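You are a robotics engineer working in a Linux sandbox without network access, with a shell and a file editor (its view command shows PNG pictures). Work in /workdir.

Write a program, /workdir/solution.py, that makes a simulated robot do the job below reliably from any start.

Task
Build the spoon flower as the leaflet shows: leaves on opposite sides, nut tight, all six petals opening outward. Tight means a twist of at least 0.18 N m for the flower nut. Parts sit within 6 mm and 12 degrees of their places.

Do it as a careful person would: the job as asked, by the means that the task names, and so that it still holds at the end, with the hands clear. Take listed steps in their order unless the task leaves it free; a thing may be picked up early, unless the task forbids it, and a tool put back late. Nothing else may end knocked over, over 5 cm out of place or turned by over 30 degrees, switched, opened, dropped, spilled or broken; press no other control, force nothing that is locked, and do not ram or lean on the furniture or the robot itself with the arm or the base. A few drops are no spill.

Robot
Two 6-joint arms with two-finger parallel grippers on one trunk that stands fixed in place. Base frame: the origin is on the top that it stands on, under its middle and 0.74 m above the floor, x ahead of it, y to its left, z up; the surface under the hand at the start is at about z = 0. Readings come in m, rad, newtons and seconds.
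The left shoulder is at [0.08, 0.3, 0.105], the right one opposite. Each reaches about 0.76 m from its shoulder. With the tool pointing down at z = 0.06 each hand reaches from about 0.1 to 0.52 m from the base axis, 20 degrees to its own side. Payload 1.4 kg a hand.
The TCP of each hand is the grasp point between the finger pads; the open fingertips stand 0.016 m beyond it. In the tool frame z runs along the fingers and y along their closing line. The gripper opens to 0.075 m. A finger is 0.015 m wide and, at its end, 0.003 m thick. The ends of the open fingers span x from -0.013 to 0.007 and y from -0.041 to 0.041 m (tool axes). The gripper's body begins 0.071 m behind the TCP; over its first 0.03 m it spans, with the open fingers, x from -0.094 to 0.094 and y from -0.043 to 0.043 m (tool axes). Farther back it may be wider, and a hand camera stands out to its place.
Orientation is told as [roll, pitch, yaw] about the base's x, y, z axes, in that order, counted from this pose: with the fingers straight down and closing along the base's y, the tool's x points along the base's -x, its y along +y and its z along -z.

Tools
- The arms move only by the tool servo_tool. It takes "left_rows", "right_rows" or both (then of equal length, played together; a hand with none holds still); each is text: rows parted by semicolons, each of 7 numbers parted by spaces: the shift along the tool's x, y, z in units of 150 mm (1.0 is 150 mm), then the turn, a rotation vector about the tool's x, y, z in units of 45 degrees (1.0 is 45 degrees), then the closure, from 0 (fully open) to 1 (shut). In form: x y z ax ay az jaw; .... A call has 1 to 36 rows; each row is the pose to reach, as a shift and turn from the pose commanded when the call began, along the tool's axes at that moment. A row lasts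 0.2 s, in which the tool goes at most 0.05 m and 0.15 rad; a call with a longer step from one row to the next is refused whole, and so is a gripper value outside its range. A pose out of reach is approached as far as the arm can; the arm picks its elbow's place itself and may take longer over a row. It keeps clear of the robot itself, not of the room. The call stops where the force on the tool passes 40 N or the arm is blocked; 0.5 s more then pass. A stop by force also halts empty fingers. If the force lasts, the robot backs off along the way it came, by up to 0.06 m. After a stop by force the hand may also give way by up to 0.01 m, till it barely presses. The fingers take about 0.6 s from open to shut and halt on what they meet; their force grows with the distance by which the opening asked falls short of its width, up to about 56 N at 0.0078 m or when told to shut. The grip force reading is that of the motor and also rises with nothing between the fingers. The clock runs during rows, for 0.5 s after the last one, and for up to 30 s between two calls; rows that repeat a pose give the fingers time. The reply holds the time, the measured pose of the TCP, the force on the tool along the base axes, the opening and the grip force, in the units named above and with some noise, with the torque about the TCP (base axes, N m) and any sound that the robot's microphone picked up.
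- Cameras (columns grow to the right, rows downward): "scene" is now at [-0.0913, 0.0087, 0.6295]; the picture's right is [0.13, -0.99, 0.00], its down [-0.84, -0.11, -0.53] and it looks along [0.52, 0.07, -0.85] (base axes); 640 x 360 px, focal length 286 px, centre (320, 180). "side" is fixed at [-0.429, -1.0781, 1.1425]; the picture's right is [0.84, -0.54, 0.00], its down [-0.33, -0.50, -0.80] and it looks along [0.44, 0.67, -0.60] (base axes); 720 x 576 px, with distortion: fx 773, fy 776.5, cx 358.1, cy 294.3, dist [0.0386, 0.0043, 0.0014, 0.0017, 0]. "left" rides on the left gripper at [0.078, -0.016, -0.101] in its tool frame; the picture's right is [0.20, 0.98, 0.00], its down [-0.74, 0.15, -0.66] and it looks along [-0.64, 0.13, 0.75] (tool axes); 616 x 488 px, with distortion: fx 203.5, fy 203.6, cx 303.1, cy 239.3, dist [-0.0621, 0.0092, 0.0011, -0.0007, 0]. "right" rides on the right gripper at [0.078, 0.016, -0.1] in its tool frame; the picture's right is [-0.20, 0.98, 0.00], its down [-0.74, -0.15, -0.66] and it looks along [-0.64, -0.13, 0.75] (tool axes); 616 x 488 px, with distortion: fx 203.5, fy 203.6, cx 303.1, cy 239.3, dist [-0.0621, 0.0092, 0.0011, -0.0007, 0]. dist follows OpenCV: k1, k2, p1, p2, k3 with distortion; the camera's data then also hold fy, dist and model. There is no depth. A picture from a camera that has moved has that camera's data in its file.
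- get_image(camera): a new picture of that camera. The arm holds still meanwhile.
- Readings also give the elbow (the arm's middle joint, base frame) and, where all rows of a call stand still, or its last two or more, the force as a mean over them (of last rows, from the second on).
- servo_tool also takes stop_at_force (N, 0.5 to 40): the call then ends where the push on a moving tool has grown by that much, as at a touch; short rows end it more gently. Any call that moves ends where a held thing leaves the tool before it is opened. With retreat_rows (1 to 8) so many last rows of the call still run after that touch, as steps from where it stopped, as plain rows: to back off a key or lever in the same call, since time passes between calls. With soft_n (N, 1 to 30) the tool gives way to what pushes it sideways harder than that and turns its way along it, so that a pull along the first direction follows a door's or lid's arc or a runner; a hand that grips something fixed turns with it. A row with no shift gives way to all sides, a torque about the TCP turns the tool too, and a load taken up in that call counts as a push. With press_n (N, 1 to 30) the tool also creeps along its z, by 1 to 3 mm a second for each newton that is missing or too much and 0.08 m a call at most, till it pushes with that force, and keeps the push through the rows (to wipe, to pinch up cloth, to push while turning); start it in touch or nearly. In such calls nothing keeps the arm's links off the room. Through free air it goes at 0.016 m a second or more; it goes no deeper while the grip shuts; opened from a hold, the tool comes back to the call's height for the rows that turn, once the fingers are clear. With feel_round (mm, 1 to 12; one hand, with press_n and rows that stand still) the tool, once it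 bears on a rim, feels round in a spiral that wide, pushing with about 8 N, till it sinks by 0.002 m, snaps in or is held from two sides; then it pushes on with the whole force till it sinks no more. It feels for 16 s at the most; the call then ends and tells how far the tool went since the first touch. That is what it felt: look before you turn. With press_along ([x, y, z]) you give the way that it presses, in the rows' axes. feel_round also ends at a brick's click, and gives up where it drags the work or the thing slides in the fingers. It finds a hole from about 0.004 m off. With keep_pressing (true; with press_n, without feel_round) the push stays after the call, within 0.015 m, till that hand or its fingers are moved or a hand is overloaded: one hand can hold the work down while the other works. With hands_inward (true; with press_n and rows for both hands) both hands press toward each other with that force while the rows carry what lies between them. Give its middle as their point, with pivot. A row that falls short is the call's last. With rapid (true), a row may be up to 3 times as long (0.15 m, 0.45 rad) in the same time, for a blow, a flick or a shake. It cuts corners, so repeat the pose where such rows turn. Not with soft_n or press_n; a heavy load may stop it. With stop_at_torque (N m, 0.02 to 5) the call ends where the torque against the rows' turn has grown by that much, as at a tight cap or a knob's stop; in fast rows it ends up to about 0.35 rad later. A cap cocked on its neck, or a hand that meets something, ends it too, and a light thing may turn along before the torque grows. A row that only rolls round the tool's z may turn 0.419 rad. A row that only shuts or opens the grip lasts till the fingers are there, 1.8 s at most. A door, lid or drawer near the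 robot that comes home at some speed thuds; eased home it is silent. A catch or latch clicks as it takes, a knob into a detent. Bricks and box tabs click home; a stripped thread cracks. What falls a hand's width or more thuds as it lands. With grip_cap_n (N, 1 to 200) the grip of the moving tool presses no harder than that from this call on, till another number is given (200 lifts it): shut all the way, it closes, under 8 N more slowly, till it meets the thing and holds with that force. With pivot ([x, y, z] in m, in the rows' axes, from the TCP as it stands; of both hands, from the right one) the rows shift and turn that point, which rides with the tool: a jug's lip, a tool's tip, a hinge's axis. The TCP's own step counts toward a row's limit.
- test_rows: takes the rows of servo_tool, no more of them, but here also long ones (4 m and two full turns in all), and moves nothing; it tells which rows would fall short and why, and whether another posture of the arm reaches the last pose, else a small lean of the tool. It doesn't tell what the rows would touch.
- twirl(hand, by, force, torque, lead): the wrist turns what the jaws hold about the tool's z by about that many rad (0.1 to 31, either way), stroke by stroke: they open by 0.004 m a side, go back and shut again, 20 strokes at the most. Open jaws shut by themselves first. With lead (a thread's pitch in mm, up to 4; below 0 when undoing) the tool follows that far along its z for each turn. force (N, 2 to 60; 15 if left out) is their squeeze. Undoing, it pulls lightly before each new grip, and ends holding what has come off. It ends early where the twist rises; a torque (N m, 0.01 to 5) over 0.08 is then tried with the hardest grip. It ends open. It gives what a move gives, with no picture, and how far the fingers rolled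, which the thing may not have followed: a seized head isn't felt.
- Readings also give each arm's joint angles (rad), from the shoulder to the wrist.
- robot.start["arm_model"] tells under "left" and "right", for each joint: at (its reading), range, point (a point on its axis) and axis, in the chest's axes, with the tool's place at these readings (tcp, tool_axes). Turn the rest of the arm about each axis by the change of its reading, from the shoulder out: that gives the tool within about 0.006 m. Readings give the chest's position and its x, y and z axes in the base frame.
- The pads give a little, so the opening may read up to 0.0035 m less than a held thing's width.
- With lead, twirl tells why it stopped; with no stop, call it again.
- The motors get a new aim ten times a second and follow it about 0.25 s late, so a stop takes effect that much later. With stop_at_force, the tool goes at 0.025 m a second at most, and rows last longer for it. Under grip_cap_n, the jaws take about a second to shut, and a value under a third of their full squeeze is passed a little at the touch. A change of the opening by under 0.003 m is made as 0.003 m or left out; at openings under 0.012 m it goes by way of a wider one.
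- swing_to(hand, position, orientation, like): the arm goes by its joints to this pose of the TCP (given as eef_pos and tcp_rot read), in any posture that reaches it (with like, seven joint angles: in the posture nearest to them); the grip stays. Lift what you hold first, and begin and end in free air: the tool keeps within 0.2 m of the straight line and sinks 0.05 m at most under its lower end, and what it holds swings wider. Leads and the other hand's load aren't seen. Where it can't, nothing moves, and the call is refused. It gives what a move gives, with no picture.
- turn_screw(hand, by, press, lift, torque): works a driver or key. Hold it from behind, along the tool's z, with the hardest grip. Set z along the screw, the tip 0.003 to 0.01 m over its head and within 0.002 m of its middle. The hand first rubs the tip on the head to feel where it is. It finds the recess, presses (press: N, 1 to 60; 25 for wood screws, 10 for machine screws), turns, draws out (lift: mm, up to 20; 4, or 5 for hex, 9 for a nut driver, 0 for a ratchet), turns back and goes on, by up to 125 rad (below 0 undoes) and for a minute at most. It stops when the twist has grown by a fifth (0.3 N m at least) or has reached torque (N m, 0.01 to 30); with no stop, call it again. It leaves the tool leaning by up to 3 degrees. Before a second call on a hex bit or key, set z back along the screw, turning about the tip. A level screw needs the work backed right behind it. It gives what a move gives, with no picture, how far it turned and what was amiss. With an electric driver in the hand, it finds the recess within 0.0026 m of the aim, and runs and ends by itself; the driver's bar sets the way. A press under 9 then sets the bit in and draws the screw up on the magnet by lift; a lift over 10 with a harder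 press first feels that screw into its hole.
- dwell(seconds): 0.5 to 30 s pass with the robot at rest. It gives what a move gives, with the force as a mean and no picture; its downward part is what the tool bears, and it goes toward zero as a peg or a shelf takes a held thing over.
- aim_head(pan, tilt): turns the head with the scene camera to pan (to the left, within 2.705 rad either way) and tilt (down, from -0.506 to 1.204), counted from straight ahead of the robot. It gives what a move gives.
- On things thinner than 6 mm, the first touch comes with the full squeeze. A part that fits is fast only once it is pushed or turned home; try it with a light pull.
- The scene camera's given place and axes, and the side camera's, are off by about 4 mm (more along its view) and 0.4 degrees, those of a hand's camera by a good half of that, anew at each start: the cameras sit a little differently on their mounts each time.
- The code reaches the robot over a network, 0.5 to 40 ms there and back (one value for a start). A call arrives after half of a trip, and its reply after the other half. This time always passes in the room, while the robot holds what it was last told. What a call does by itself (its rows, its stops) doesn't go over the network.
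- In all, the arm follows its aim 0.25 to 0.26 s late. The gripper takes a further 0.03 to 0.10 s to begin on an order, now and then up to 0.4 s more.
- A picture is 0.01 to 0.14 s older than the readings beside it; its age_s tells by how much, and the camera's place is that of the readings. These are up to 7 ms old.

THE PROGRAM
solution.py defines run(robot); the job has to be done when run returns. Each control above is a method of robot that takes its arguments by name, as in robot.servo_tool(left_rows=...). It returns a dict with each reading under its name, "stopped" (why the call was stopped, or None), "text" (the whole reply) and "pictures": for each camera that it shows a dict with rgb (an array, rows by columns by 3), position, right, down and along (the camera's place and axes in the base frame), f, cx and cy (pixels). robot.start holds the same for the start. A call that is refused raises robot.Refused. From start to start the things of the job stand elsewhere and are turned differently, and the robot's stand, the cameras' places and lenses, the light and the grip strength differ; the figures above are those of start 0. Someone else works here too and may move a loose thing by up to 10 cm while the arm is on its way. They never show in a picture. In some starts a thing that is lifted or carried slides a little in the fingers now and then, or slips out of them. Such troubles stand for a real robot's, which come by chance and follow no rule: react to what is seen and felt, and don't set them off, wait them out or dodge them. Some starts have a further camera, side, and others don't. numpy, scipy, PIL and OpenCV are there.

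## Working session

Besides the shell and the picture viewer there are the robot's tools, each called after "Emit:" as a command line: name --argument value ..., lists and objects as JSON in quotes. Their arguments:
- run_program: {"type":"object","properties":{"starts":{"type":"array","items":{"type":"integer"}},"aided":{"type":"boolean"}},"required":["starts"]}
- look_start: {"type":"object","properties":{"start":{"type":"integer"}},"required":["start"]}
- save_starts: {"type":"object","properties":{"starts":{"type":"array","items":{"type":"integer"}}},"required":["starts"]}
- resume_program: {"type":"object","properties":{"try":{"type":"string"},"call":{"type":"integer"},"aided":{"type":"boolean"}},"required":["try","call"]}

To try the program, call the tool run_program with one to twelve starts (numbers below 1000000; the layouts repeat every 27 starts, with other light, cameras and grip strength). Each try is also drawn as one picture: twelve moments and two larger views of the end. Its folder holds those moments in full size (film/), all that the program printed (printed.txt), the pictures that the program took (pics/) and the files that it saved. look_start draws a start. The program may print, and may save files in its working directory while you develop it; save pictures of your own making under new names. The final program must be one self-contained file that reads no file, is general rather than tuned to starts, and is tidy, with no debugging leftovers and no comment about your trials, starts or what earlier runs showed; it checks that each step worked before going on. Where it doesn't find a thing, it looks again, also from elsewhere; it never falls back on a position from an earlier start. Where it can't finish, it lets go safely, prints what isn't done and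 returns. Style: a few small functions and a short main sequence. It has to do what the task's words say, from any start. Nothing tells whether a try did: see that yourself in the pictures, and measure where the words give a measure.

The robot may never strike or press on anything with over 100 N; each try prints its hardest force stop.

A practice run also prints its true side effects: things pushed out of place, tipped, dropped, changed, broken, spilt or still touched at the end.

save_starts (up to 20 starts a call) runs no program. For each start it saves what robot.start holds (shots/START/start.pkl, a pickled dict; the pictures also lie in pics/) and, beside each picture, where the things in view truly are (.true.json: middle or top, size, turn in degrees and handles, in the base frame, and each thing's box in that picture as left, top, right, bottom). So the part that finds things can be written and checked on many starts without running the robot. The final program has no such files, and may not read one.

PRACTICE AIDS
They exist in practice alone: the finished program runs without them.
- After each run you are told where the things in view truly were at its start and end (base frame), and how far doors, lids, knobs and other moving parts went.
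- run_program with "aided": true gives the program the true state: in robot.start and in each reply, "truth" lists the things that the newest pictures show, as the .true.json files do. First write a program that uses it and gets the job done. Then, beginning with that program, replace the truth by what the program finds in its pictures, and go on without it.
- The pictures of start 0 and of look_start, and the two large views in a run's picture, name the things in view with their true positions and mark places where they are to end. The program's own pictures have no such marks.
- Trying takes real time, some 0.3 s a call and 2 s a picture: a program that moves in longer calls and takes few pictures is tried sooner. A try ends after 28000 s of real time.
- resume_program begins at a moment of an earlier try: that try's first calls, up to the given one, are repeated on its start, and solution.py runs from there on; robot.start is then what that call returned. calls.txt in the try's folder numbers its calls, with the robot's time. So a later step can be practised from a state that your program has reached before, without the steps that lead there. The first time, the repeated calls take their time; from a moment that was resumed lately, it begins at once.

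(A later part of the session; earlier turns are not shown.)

View /workdir/v/b.png

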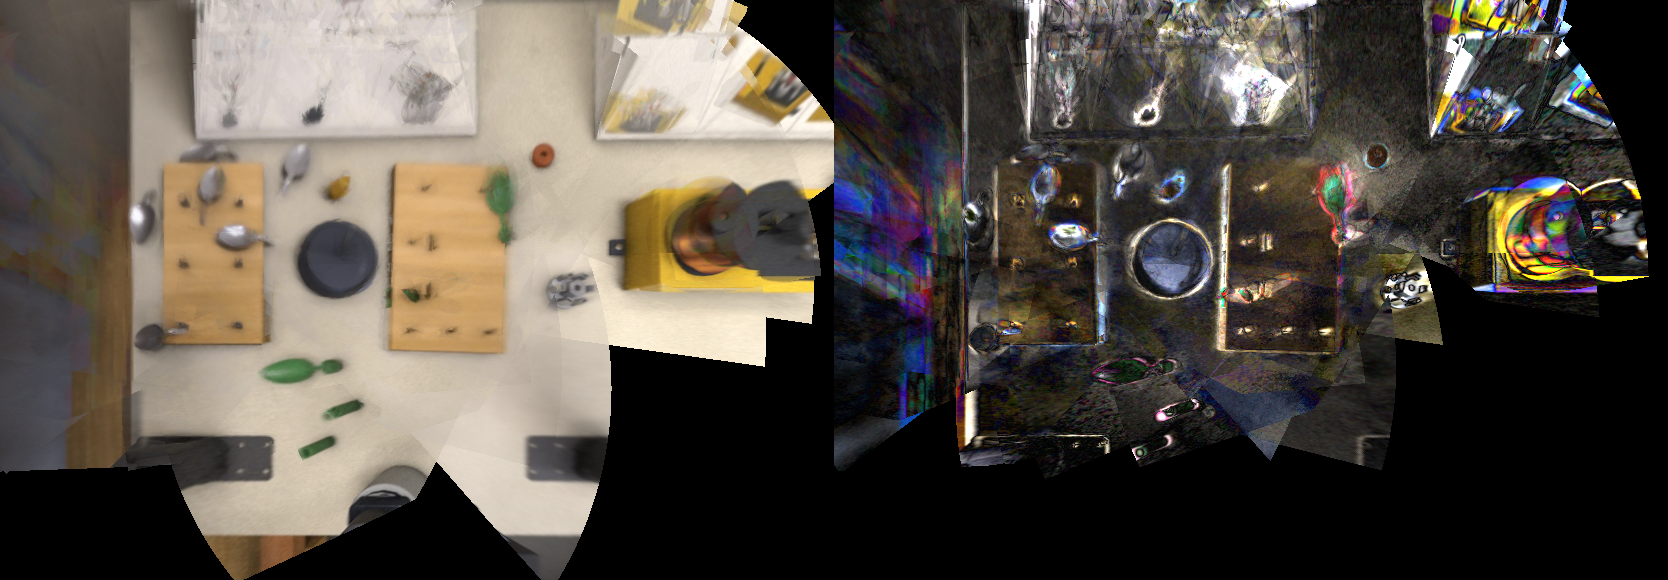

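View /workdir/v/scenes1.png

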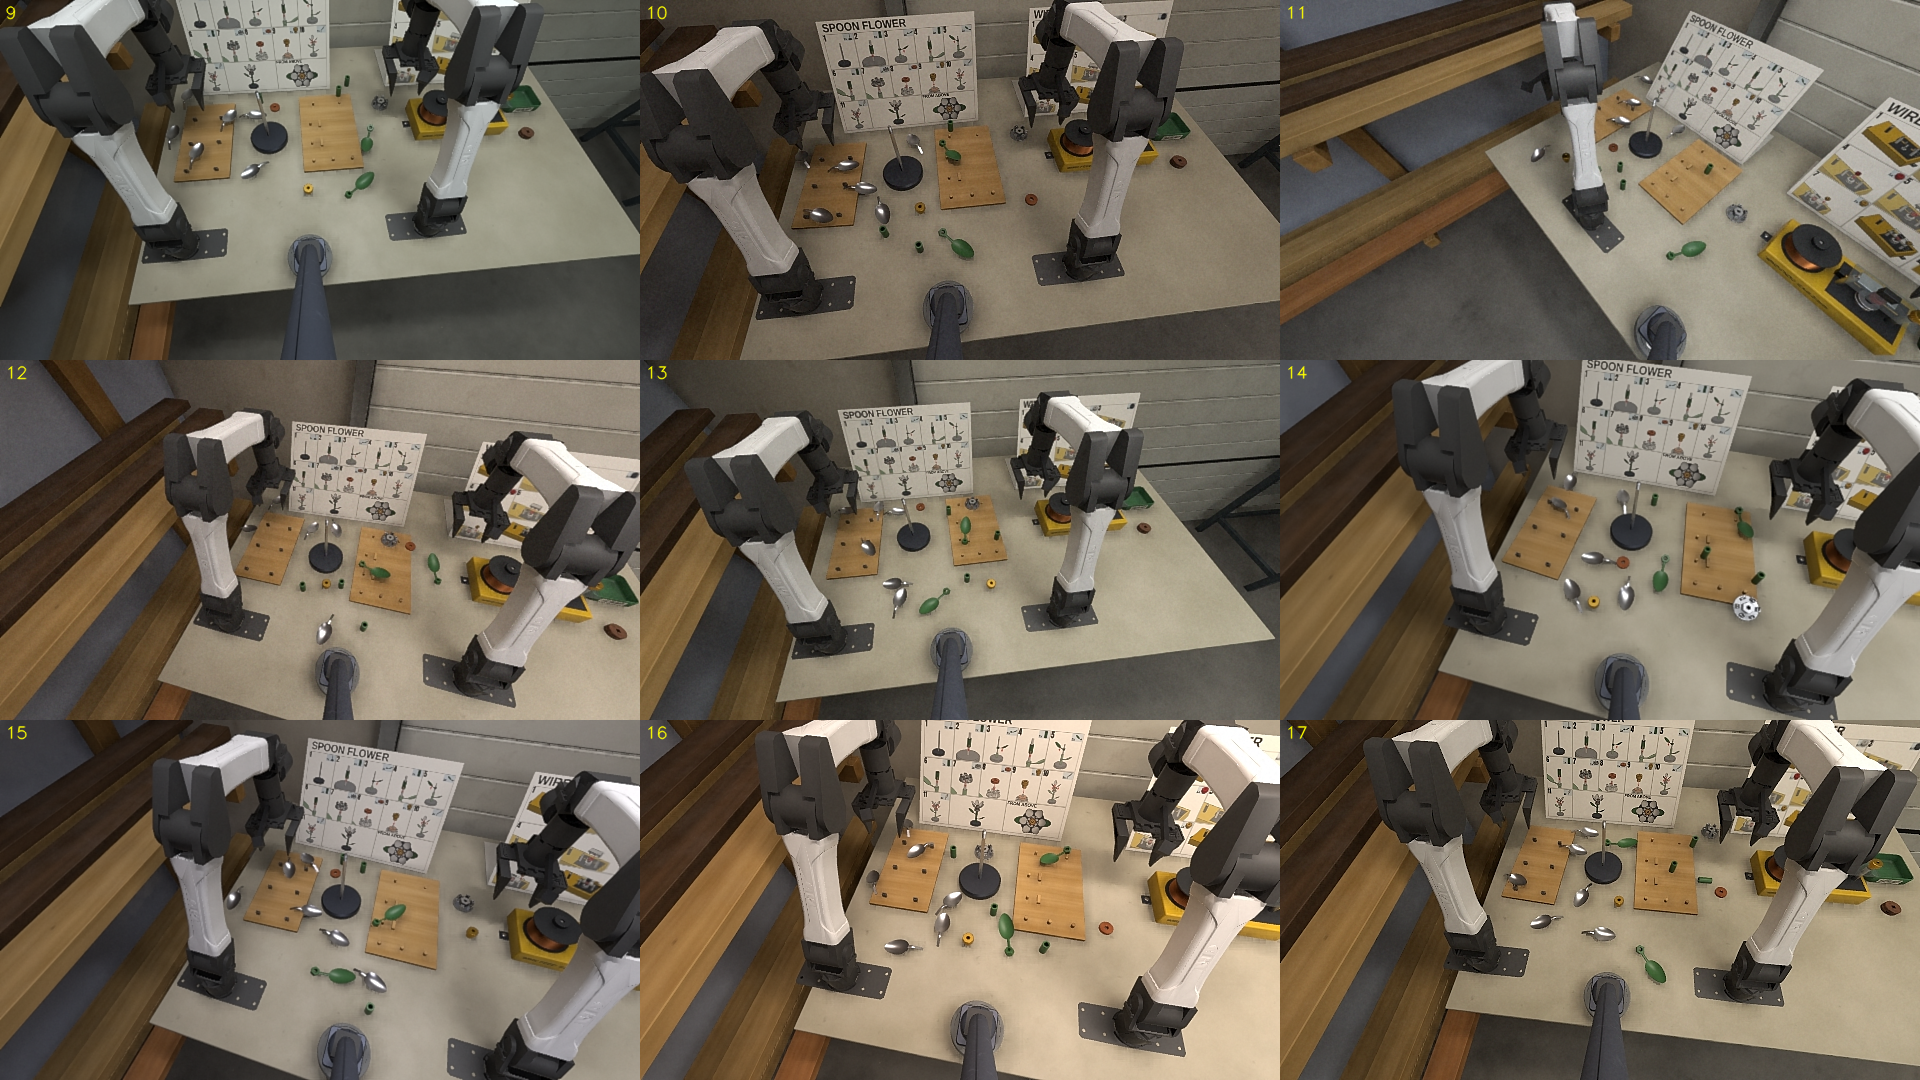

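```bash
cd /workdir; ls; wc -l src/*.py *.py; cat build.py core.py
```

```text
__pycache__
ba.py
build.py
cal0.pkl
cal25.pkl
core.py
crops.py
dev.py
dither.pkl
err25.pkl
fiterr.py
free0.pkl
free25.pkl
grip_view.py
kin.py
lib0.py
mock.py
mock2.py
mont.py
old_views.py
pics
plot.py
pulse.pkl
runs
selfcol.pkl
shapefit.py
shots
solution.py
src
start0
t1.py
t10.py
t11.py
t12.py
t13.py
t2.py
t3.py
t4.py
t5.py
t6.py
t7.py
t8.py
t9.py
truth.py
v
viz.py
x1.py
x2.py
xlib.py
   129 src/a_base.py
   157 src/b_camera.py
   110 src/c_shapes.py
    67 src/d_fit.py
   103 src/e_arm.py
   120 src/f_room.py
    63 src/g_world.py
    78 src/h_grasp.py
    40 src/i_try.py
    82 ba.py
     6 build.py
     3 core.py
    20 crops.py
    50 dev.py
    36 fiterr.py
    16 grip_view.py
    47 kin.py
    19 lib0.py
    34 mock.py
     8 mock2.py
    17 mont.py
    28 old_views.py
    16 plot.py
    52 shapefit.py
   986 solution.py
    12 t1.py
    11 t10.py
    11 t11.py
     6 t12.py
    16 t13.py
    29 t2.py
    24 t3.py
    12 t4.py
    17 t5.py
    22 t6.py
    16 t7.py
    25 t8.py
    14 t9.py
    12 truth.py
    16 viz.py
     6 x1.py
    26 x2.py
    65 xlib.py
  2627 total
import glob,sys
def text(extra=''):
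    return '\n\n'.join(open(f).read() for f in sorted(glob.glob('/workdir/src/*.py')))+extra
if __name__=='__main__':
    extra=''.join('\n\n'+open(f).read() for f in sys.argv[1:])
    open('/workdir/solution.py','w').write(text(extra))
import glob
for _f in sorted(glob.glob('/workdir/src/*.py')): exec(compile(open(_f).read(),_f,'exec'))
np.set_printoptions(precision=2,suppress=True,linewidth=200)
```

```bash
cd /workdir; cat src/a_base.py src/b_camera.py src/c_shapes.py src/d_fit.py
```

```text
"""Builds the spoon flower of the leaflet."""
import functools
import itertools

import cv2
import numpy as np
from scipy import sparse
from scipy.spatial import ConvexHull, cKDTree
from scipy.spatial.transform import Rotation

MM, DEG = 0.001, np.pi / 180
RNG = np.random.default_rng(0)


class Failed(Exception):
    """A step did not work."""


# ---------------------------------------------------------------- poses: 4 x 4 matrices or stacks of them

def shift(x=0.0, y=0.0, z=0.0):
    xyz = np.stack(np.broadcast_arrays(x, y, z), -1)
    T = np.tile(np.eye(4), xyz.shape[:-1] + (1, 1))
    T[..., :3, 3] = xyz
    return T


def turn(axis, angle):
    i, j = {"x": (1, 2), "y": (2, 0), "z": (0, 1)}[axis]
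    T = np.tile(np.eye(4), np.shape(angle) + (1, 1))
    T[..., i, i] = T[..., j, j] = np.cos(angle)
    T[..., j, i], T[..., i, j] = np.sin(angle), -np.sin(angle)
    return T


def twist(v):
    """The pose with shift v[:3] and rotation vector v[3:]."""
    T = shift(*v[:3])
    T[:3, :3] = Rotation.from_rotvec(v[3:]).as_matrix()
    return T


def untwist(T):
    return np.r_[T[:3, 3], Rotation.from_matrix(T[:3, :3]).as_rotvec()]


def apply(T, points):
    return np.atleast_2d(points) @ np.swapaxes(T[..., :3, :3], -1, -2) + T[..., None, :3, 3]


def unit(v):
    return v / (np.linalg.norm(v, axis=-1, keepdims=True) + 1e-12)


def wrap(angle, period=2 * np.pi):
    return (angle + period / 2) % period - period / 2


def heading(v):
    return np.arctan2(v[..., 1], v[..., 0])


inv, norm = np.linalg.inv, np.linalg.norm
DOWN = turn("y", np.pi)


def pointing(yaw, tilt):
    """A hand with level closing line whose fingers lean from straight down toward yaw."""
    return turn("z", yaw) @ turn("y", -np.asarray(tilt)) @ DOWN


# ---------------------------------------------------------------- kinematics

SHOULDER = {"left": np.array([0.06, 0.3, 0.105]), "right": np.array([0.06, -0.3, 0.105])}
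LINKS = [shift(x=0.02), shift(z=0.264), shift(-0.06, 0, 0.245), shift(z=0.074), shift(), shift(0.044, 0, 0.1662)]
AXES = "zyyyxz"
LOW = np.array([-2.5, -1.535, 0.55, -1.535, -1.535, -2.059])
HIGH = np.array([2.5, 2.059, 3.054, 1.535, 1.535, 2.059])


def frames(side, q):
    """The frames of the six joints and of the tool."""
    T, out = shift(*SHOULDER[side]), []
    for j in range(6):
        out.append(T @ turn(AXES[j], q[..., j]))
        T = out[-1] @ LINKS[j]
    return out + [T]


def forward(side, q):
    return frames(side, q)[-1]


def backward(side, T):
    """Joint angles for tool poses; out of reach they lie outside the limits."""
    wrist = (T @ inv(LINKS[5]))[..., :3, 3] - SHOULDER[side]
    base = heading(wrist)
    M = turn("z", -base) @ T
    pitch = wrap(np.arctan2(M[..., 0, 2], M[..., 2, 2]) - 2) + 2
    r = np.hypot(wrist[..., 0], wrist[..., 1]) - 0.02 - 0.074 * np.sin(pitch)
    z = wrist[..., 2] - 0.074 * np.cos(pitch)
    upper, fore = 0.264, np.hypot(0.245, 0.06)
    bend = np.arccos(np.clip((r * r + z * z - upper ** 2 - fore ** 2) / (2 * upper * fore), -1, 1))
    lean = np.arctan2(r, z) - np.arctan2(fore * np.sin(bend), upper + fore * np.cos(bend))
    elbow = bend + np.arctan2(0.06, 0.245)
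    return np.stack([base, lean, elbow, pitch - lean - elbow, -np.arcsin(np.clip(M[..., 1, 2], -1, 1)),
                     np.arctan2(M[..., 1, 0], M[..., 1, 1])], -1)


def slack(q):
    """How far the joints are from their limits."""
    return np.minimum(q - LOW, HIGH - q).min(-1)


def jacobian(side, q, point):
    """Motion (shift of the point, turn) of the hand for each joint."""
    axes = [(F[:3, "xyz".index(a)], F[:3, 3]) for F, a in zip(frames(side, q), AXES)]
    return np.array([np.r_[np.cross(a, point - o), a] for a, o in axes]).T


def sag(side, q):
    """The pattern in which the joints give under the arm's weight."""
    F = frames(side, q)
    torque = np.zeros(np.shape(q))
    for mass, link, centre in (1.4, 1, (0, 0, 0.13)), (1, 2, (-0.03, 0, 0.12)), (0.8, 4, (0, 0, 0)), (0.8, 5, (0.015, 0, 0.08)):
        for j in range(1, link + 1):
            lever = apply(F[link], centre)[..., 0, :] - F[j][..., :3, 3]
            torque[..., j] -= 9.81 * mass * np.cross(F[j][..., :3, "xyz".index(AXES[j])], lever)[..., 2]
    return torque * np.array([0, 0.05, 0.1, 0.25, 0.7, 0]) * DEG
# ---------------------------------------------------------------- cameras and their calibration

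MOUNT = {"left": twist([0.07816, -0.01608, -0.10106, -0.59919, -0.48825, 1.30391]),
         "right": twist([0.07807, 0.01617, -0.10019, -0.51501, -0.63256, 1.68987])}
# An arm's errors: six joint zeros, six plays, the sag, six figures for the camera's seat.
ERROR_MEAN = np.r_[np.zeros(6), np.array([0.1, 0.03, 0.04, 0.08, 0.2, 0.25]) * DEG, 1, np.zeros(6)]
ERROR_SPREAD = np.r_[np.array([1, 1, 1, 1.3, 1.3, 2, 0.06, 0.03, 0.04, 0.06, 0.15, 0.2]) * DEG, 0.4,
                     [2 * MM] * 3, [0.25 * DEG] * 3]
JOINT_NOISE = np.array([0.06, 0.04, 0.05, 0.08, 0.12, 0.15]) * DEG


def joint_errors(side, q, play):
    """The matrix that turns an arm's errors into true minus read joint angles."""
    return np.c_[np.eye(6), -np.diag(play), sag(side, q), np.zeros((6, 6))]


class View:
    """A picture and the pose of its camera."""

    def __init__(self, picture, arm=None):
        self.rgb, self.arm = picture["rgb"], arm
        self.f = np.array([picture["f"], picture.get("fy", picture["f"])])
        self.centre = np.array([picture["cx"], picture["cy"]])
        self.dist = np.array(picture.get("dist", np.zeros(5)), float)
        self.T = shift(*picture["position"])
        self.T[:3, :3] = Rotation.from_matrix(np.c_[picture["right"], picture["down"], picture["along"]]).as_matrix()
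        if arm:
            self.q = backward(arm.side, self.T @ inv(MOUNT[arm.side]))
            self.errors = joint_errors(arm.side, self.q, arm.play)
            self.gap, self.noise = arm.gap, np.zeros(6)
            self.place()

    def place(self):
        self.hand = self.arm.base @ forward(self.arm.side, self.q + self.errors @ self.arm.errors + self.noise)
        self.T = self.hand @ self.arm.mount()

    @property
    def eye(self):
        return self.T[:3, 3]

    def project(self, points):
        """Pixels of points; those behind the camera land outside the picture."""
        P = (points - self.eye) @ self.T[:3, :3]
        z = np.maximum(P[..., 2], 1e-4)
        x, y = np.clip(P[..., 0] / z, -2.5, 2.5), np.clip(P[..., 1] / z, -2.5, 2.5)
        k1, k2, p1, p2, k3 = self.dist
        r = x * x + y * y
        return np.stack([x * k + 2 * p1 * x * y + p2 * (r + 2 * x * x),
                         y * k + 2 * p2 * x * y + p1 * (r + 2 * y * y)], -1) * self.f + self.centre

    def flat(self, pixels):
        """Pixels as undistorted points at unit depth."""
        points = ((pixels - self.centre) / self.f).reshape(-1, 1, 2)
        return cv2.undistortPointsIter(points, np.eye(3), self.dist, None, None, (3, 30, 1e-9))[:, 0]

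    def rays(self, pixels):
        return unit(np.c_[self.flat(pixels), np.ones(len(pixels))]) @ self.T[:3, :3].T

    def inside(self, pixels, border=3):
        return ((pixels > border) & (pixels < np.array(self.rgb.shape[1::-1]) - 1 - border)).all(-1)


def describe(view):
    """Keypoints of all that is not the camera's own hand."""
    grey = cv2.cvtColor(view.rgb, cv2.COLOR_RGB2GRAY)
    mask = np.full_like(grey, 255)
    for solid in hand_solids(view.gap):
        outline = cv2.convexHull(view.project(apply(view.hand, solid.points)).astype(np.int32))
        cv2.fillConvexPoly(mask, outline, 0)
    keys, words = cv2.SIFT_create(1200, contrastThreshold=0.012).detectAndCompute(grey, cv2.erode(mask, np.ones((21, 21))))
    view.keys = view.flat(np.array([k.pt for k in keys]) - 0.25)
    view.words = np.sqrt(words / words.sum(1, keepdims=True))


def match(a, b):
    """Index pairs of the keypoints that two views share."""
    likeness = a.words @ b.words.T
    j, top = likeness.argmax(1), np.partition(likeness, -2, 1)[:, -2:]
    i = np.flatnonzero((1 - top[:, 1] < 0.6 * (1 - top[:, 0])) & (likeness.argmax(0)[j] == np.arange(len(j))))
    if len(i) < 15:
        return []
    fits = cv2.findEssentialMat(a.keys[i], b.keys[j[i]], np.eye(3), cv2.USAC_MAGSAC, 0.999, 0.7 / a.f[0])[1]
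    i = i[:0] if fits is None else i[fits[:, 0] > 0]
    return list(zip(i, j[i])) if len(i) >= 12 else []


def meet(eyes, rays):
    """The point nearest to all rays."""
    across = np.eye(3) - rays[:, :, None] * rays[:, None, :]
    return np.linalg.solve(across.sum(0) + 1e-9 * np.eye(3), np.einsum("nij,nj->i", across, eyes))


def landmarks(views):
    """Points seen in three or more views, and the rows (view, point, x, y) of their sightings."""
    for view in views:
        describe(view)
    start = np.cumsum([0] + [len(v.keys) for v in views])
    pairs = np.array([(start[a] + i, start[b] + j) for a, b in itertools.combinations(range(len(views)), 2)
                      if views[a].T[:3, 2] @ views[b].T[:3, 2] > 0.4 for i, j in match(views[a], views[b])])
    graph = sparse.coo_matrix((np.ones(len(pairs)), pairs.T), (start[-1], start[-1]))
    label = sparse.csgraph.connected_components(graph, directed=False)[1]
    owner = np.repeat(np.arange(len(views)), np.diff(start))
    keys, T = np.vstack([v.keys for v in views]), np.array([v.T for v in views])[owner]
    rays = unit(np.einsum("nij,nj->ni", T[:, :3, :3], np.c_[keys, np.ones(len(keys))]))
    points, seen = [], []
    for group in np.flatnonzero(np.bincount(label) >= 3):
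        k = np.flatnonzero(label == group)
        point = meet(T[k, :3, 3], rays[k])
        ahead = (unit(point - T[k, :3, 3]) * rays[k]).sum(1).min() > 0.98
        if len(set(owner[k])) == len(k) and ahead and norm(point) < 3 and (rays[k] @ rays[k].T).min() < np.cos(0.08):
            seen += [(owner[i], len(points), *keys[i]) for i in k]
            points.append(point)
    return np.array(points), np.array(seen)


def blocks(values, columns, width):
    """A sparse matrix with one block of values in each block row."""
    return sparse.bsr_matrix((values, columns, np.arange(len(values) + 1)),
                             (len(values) * values.shape[1], width * values.shape[2])).tocsr()


def calibrate(arms, views):
    """Finds the arms' errors by bundle adjustment and returns the median miss in pixels."""
    points, seen = landmarks(views)
    cam, pt, n, m = seen[:, 0].astype(int), seen[:, 1].astype(int), len(views), len(ERROR_MEAN)
    weight = 1 / np.r_[np.tile(ERROR_SPREAD, len(arms)), np.tile(JOINT_NOISE, n)] ** 2
    for step in range(30):
        T = np.array([v.T for v in views])[cam]
        reach = points[pt] - T[:, :3, 3]
        P = np.einsum("nji,nj->ni", T[:, :3, :3], reach)
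        z, f = np.maximum(P[:, 2:], 0.02), views[0].f[0] / 0.3
        miss = (P[:, :2] / z - seen[:, 2:]) * f
        trust = 1 / np.sqrt(1 + (miss ** 2).sum(1, keepdims=True) / max(1.5, 40 * 0.8 ** step) ** 2)
        J = (np.eye(3)[:2] - (P[:, :2] / z)[:, :, None] * [0, 0, 1]) * (f * trust / z)[:, :, None]
        J = J @ np.swapaxes(T[:, :3, :3], 1, 2)
        motion = np.zeros((n, 6, len(weight)))
        for k, v in enumerate(views):
            joints, first = jacobian(v.arm.side, v.q, v.eye), m * arms.index(v.arm)
            motion[k, :, first:first + m] = joints @ v.errors
            motion[k, :, first + m - 6:first + m] = np.kron(np.eye(2), v.T[:3, :3])
            motion[k, :, m * len(arms) + 6 * k:][:, :6] = joints
        A, B = blocks(np.dstack([-J, np.cross(J, reach[:, None])]), cam, n), blocks(J, pt, len(points))
        own = np.tile(300 * np.eye(3), (len(points), 1, 1))
        np.add.at(own, pt, np.swapaxes(J, 1, 2) @ J)
        C, W, r = blocks(inv(own), np.arange(len(points)), len(points)), A.T @ B, (miss * trust).ravel()
        M = motion.reshape(6 * n, -1)
        state = np.concatenate([a.errors - ERROR_MEAN for a in arms] + [v.noise for v in views])
        change = -np.linalg.solve(M.T @ (A.T @ A - W @ C @ W.T).toarray() @ M + np.diag(weight),
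                                  M.T @ (A.T @ r - W @ (C @ (B.T @ r))) + weight * state)
        points -= (C @ (B.T @ r + W.T @ (M @ change))).reshape(-1, 3)
        for k, arm in enumerate(arms):
            arm.errors = arm.errors + change[m * k:m * k + m]
        for view, noise in zip(views, change[m * len(arms):].reshape(n, 6)):
            view.noise = view.noise + noise
            view.place()
    return np.median(norm(miss, axis=1)) * 0.3, points
# ---------------------------------------------------------------- shapes, in millimetres

def thin(points, pitch):
    return points[np.unique(np.round(points / pitch), axis=0, return_index=True)[1]]


class Solid:
    """A convex body with points along its edges."""

    def __init__(self, points, pitch=2.0):
        self.points = np.asarray(points, float) * MM
        hull = ConvexHull(self.points)
        self.planes = np.unique(hull.equations.round(7), axis=0)
        rows = []
        for a, (corners, neighbours) in enumerate(zip(hull.simplices, hull.neighbors)):
            for k, b in enumerate(neighbours):
                if a < b and hull.equations[a, :3] @ hull.equations[b, :3] < 0.99999:
                    p, q = self.points[np.delete(corners, k)]
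                    n = max(1, round(norm(q - p) / (pitch * MM)))
                    rows += [(p + (q - p) * (i + 0.5) / n, unit(q - p), *hull.equations[[a, b], :3]) for i in range(n)]
        self.edges = np.array(rows)

    def skin(self, pitch=2.5 * MM):
        """Points all over the surface."""
        points = []
        for corners in self.points[ConvexHull(self.points).simplices]:
            n = int(norm(corners - np.roll(corners, 1, 0), axis=1).max() / pitch) + 1
            points.append(np.array([(i, j, n - i - j) for i in range(n + 1) for j in range(n + 1 - i)]) / n @ corners)
        return thin(np.vstack(points), pitch)

    def hides(self, eye, points, margin):
        """Which of the points lie behind this body, grown by the margin."""
        height = self.planes[:, :3] @ eye + self.planes[:, 3] - margin
        rate = (points - eye) @ self.planes[:, :3].T
        with np.errstate(divide="ignore", invalid="ignore"):
            t = -height / rate
        return np.where(rate < 0, t, 0).max(1) < np.where(rate >= 0, t, 1).min(1).clip(max=1)


def box(x, y, z):
    return np.array(list(itertools.product(x, y, z)), float)


def ring(radius, z, n=24, phase=0.0):
    angle = phase + np.arange(n) * 2 * np.pi / n
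    return np.c_[radius * np.cos(angle), radius * np.sin(angle), np.full(n, z)]


def drum(radius, low, high, n=24, phase=0.0):
    return np.r_[ring(radius, low, n, phase), ring(radius, high, n, phase)]


FINGER = np.array([(6.5, 0, 16), (-8.5, 0, 16), (6.5, 3, 16), (-8.5, 3, 16), (6.5, 0, -70), (6.5, 23, -70),
                   (-85, 0, -70), (-85, 23, -70)], float)
PALM = Solid(box((-105, 5), (-45, 45), (-110, -68)), 20)
WRIST = Solid(drum(31, -200, -105, 12) - [44, 0, 0], 20)


@functools.lru_cache(64)
def hand_solids(gap):
    finger = FINGER + [0, gap / 2 / MM, 0]
    return [Solid(finger, 20), Solid(finger * [1, -1, 1], 20), PALM, WRIST]


class Shape:
    """A part: convex solids and the rims of the holes in their tops."""

    def __init__(self, solids, rims=()):
        self.solids = [Solid(points) for points in solids]
        self.points = np.vstack([s.points for s in self.solids])
        lids = [Solid(np.r_[rim, rim - [0, 0, 1]], 1.5).edges for rim in rims]
        self.middle = (self.points.min(0) + self.points.max(0)) / 2
        self.skin = np.vstack([s.skin() for s in self.solids])
        self.edges = np.vstack([s.edges for s in self.solids] + [e[e[:, 0, 2] > e[:, 0, 2].max() - 1e-6] for e in lids])


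def bar(p, q, width, thickness):
    """A bar between two points (x, z)."""
    across = unit(np.array([q[1] - p[1], 0, p[0] - q[0]])) * thickness / 2
    return [np.array([x, y, z]) + side * across for x, z in (p, q) for y in (-width / 2, width / 2) for side in (-1, 1)]


def bowl(middle, rise, length=55, width=36, egg=0.15, depth=7):
    """A spoon's bowl whose rim has that middle (x, z) and rises by that many degrees along x."""
    x, y, _ = ring(1, 0, 36).T
    rim = np.c_[x * length / 2, y * width / 2 * (1 - egg * x), 0 * x]
    points = np.vstack([rim * k - [0, 0, depth * (1 - k * k)] for k in (1, 0.75, 0.4)])
    return apply(shift(middle[0], 0, middle[1]) @ turn("y", -rise * DEG), points)


def hexagon(radius, low, high):
    """A six-sided prism with a flat toward x."""
    return drum(radius, low, high, 6, np.pi / 6)


def six(points):
    return list(apply(turn("z", np.arange(6) * np.pi / 3), points))


SHAPES = {
    "stand": Shape([drum(55, 0, 20, 48), hexagon(4.65, 20, 169), np.r_[drum(3.9, 169, 188), ring(3, 189)]]),
    "sleeve": Shape([drum(8, 0, 36)], [ring(5.2, 36)]),
    "leaf": Shape([hexagon(10.4, 0, 12), bar((9, 3), (32.5, 15), 6, 3), bowl((59, 29), 32.6, 62, 36, 0.18)],
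                  [ring(4.8, 12, 6, np.pi / 6)]),
    "holder": Shape([drum(26, 0, 4.3, 36), hexagon(12.5, 4, 18)] + six(box((17.4, 23.6), (-5, 5), (4, 18))),
                    [ring(4.8, 18, 6, np.pi / 6)] + six(box((19.3, 21.7), (-3.2, 3.2), (18,)))),
    "disc": Shape([drum(15, 0, 8, 36)], [ring(4.5, 8)]),
    "nut": Shape([drum(7.8, 0, 13), np.r_[drum(12.5, 14, 25), drum(11.5, 13, 26)]], [ring(4, 26)]),
    "petal": Shape([box((-1.1, 1.1), (-3, 3), (0, 24)), bar((0, 24), (7.2, 33.2), 6, 2), bowl((23.9, 53.3), 51.2, 57, 37)]),
}
# ---------------------------------------------------------------- fitting shapes to the edges in pictures

def tones(view):
    """Lightness and two colour channels, all independent of the exposure."""
    if not hasattr(view, "tones"):
        log = np.log(cv2.GaussianBlur(view.rgb.astype(np.float32), (0, 0), 0.7) + 12)
        r, g, b = cv2.split(log)
        colour = cv2.GaussianBlur(np.dstack([2 * (r - g), r + g - 2 * b]), (0, 0), 0.6)
        view.tones = np.dstack([(r + 2 * g + b) / 4, colour])
    return view.tones


def sample(image, pixels):
    flat = pixels.reshape(-1, 2).astype(np.float32)
    flat = np.pad(flat, ((0, -len(flat) % 512 or 512 * (not len(flat))), (0, 0))).reshape(-1, 512, 2)
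    values = cv2.remap(image, flat, None, cv2.INTER_LINEAR, borderMode=cv2.BORDER_REPLICATE)
    return values.reshape(flat.size // 2, -1)[:pixels.size // 2].reshape(pixels.shape[:-1] + image.shape[2:])


def outline(shape, T, view, screens=()):
    """Points (in the shape's frame) of the edges that the view shows, and their normals in the picture."""
    eye = apply(inv(T), view.eye)[0]
    point, along, left, right = np.swapaxes(shape.edges, 0, 1)
    a, b = ((eye - point) * left).sum(1) > 0, ((eye - point) * right).sum(1) > 0
    keep = (a != b) | (a & b & ((left * right).sum(1) < 0.7))
    point, along = point[keep], along[keep]
    keep = view.inside(view.project(apply(T, point)))
    for solid in shape.solids:
        keep &= ~solid.hides(eye, point, -0.1 * MM)
    for solids, S in list(screens) + ([(hand_solids(view.gap), view.hand)] if view.arm else []):
        for solid in solids:
            keep &= ~solid.hides(apply(inv(S), view.eye)[0], apply(inv(S) @ T, point), 0.8 * MM)
    point, along = point[keep], along[keep]
    step = view.project(apply(T, point + along * MM)) - view.project(apply(T, point))
    return point, unit(step)[:, ::-1] * [1, -1]


def nearest_edges(view, pixels, normals, reach):
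    """How far along its normal each pixel is from an edge, and how clear that edge is (0 to 1)."""
    offsets = np.arange(-reach - 1, reach + 1.01, 0.5)
    strip = sample(tones(view), pixels[:, None] + offsets[:, None] * normals[:, None])
    slope = norm(strip[:, 2:] - strip[:, :-2], axis=-1)
    peak = (slope[:, 1:-1] >= slope[:, :-2]) & (slope[:, 1:-1] >= slope[:, 2:])
    merit = peak * np.sqrt(slope[:, 1:-1]) * np.exp(-0.7 * (offsets[2:-2] / reach) ** 2)
    i, k = np.arange(len(pixels)), merit.argmax(1) + 1
    before, at, after = slope[i, k - 1], slope[i, k], slope[i, k + 1]
    between = np.clip(0.5 * (before - after) / (before - 2 * at + after - 1e-9), -0.5, 0.5)
    return offsets[k + 1] + 0.5 * between, peak[i, k - 1] * at ** 2 / (at ** 2 + 0.04 ** 2)


def fit(shape, T, views, spread, reaches=(4, 3, 2, 2, 1.5, 1.5), screens=()):
    """Refines a pose. The spread tells how far it may move along and about its own axes.
    Returns the pose and the share of the edges that were found."""
    start, weight = T, 1 / np.asarray(spread) ** 2
    for reach in reaches:
        H, g, found = np.diag(weight), -weight * untwist(inv(start) @ T), [np.zeros(1)]
        for view in views:
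            point, normal = outline(shape, T, view, screens)
            pixels = view.project(apply(T, point))
            miss, clear = nearest_edges(view, pixels, normal, reach)
            J = np.stack([((view.project(apply(T @ twist(d), point)) - pixels) * normal).sum(1) / 1e-5
                          for d in np.eye(6) * 1e-5], 1)
            trust = clear / (1 + (miss / (0.35 * reach)) ** 2) ** 2
            H, g = H + J.T @ (J * trust[:, None]) / 0.7 ** 2, g + J.T @ (trust * miss) / 0.7 ** 2
            found.append(clear * np.exp(-0.5 * (miss / 0.6) ** 2))
        T = T @ twist(np.linalg.solve(H, g))
    return T, np.concatenate(found).mean()
```

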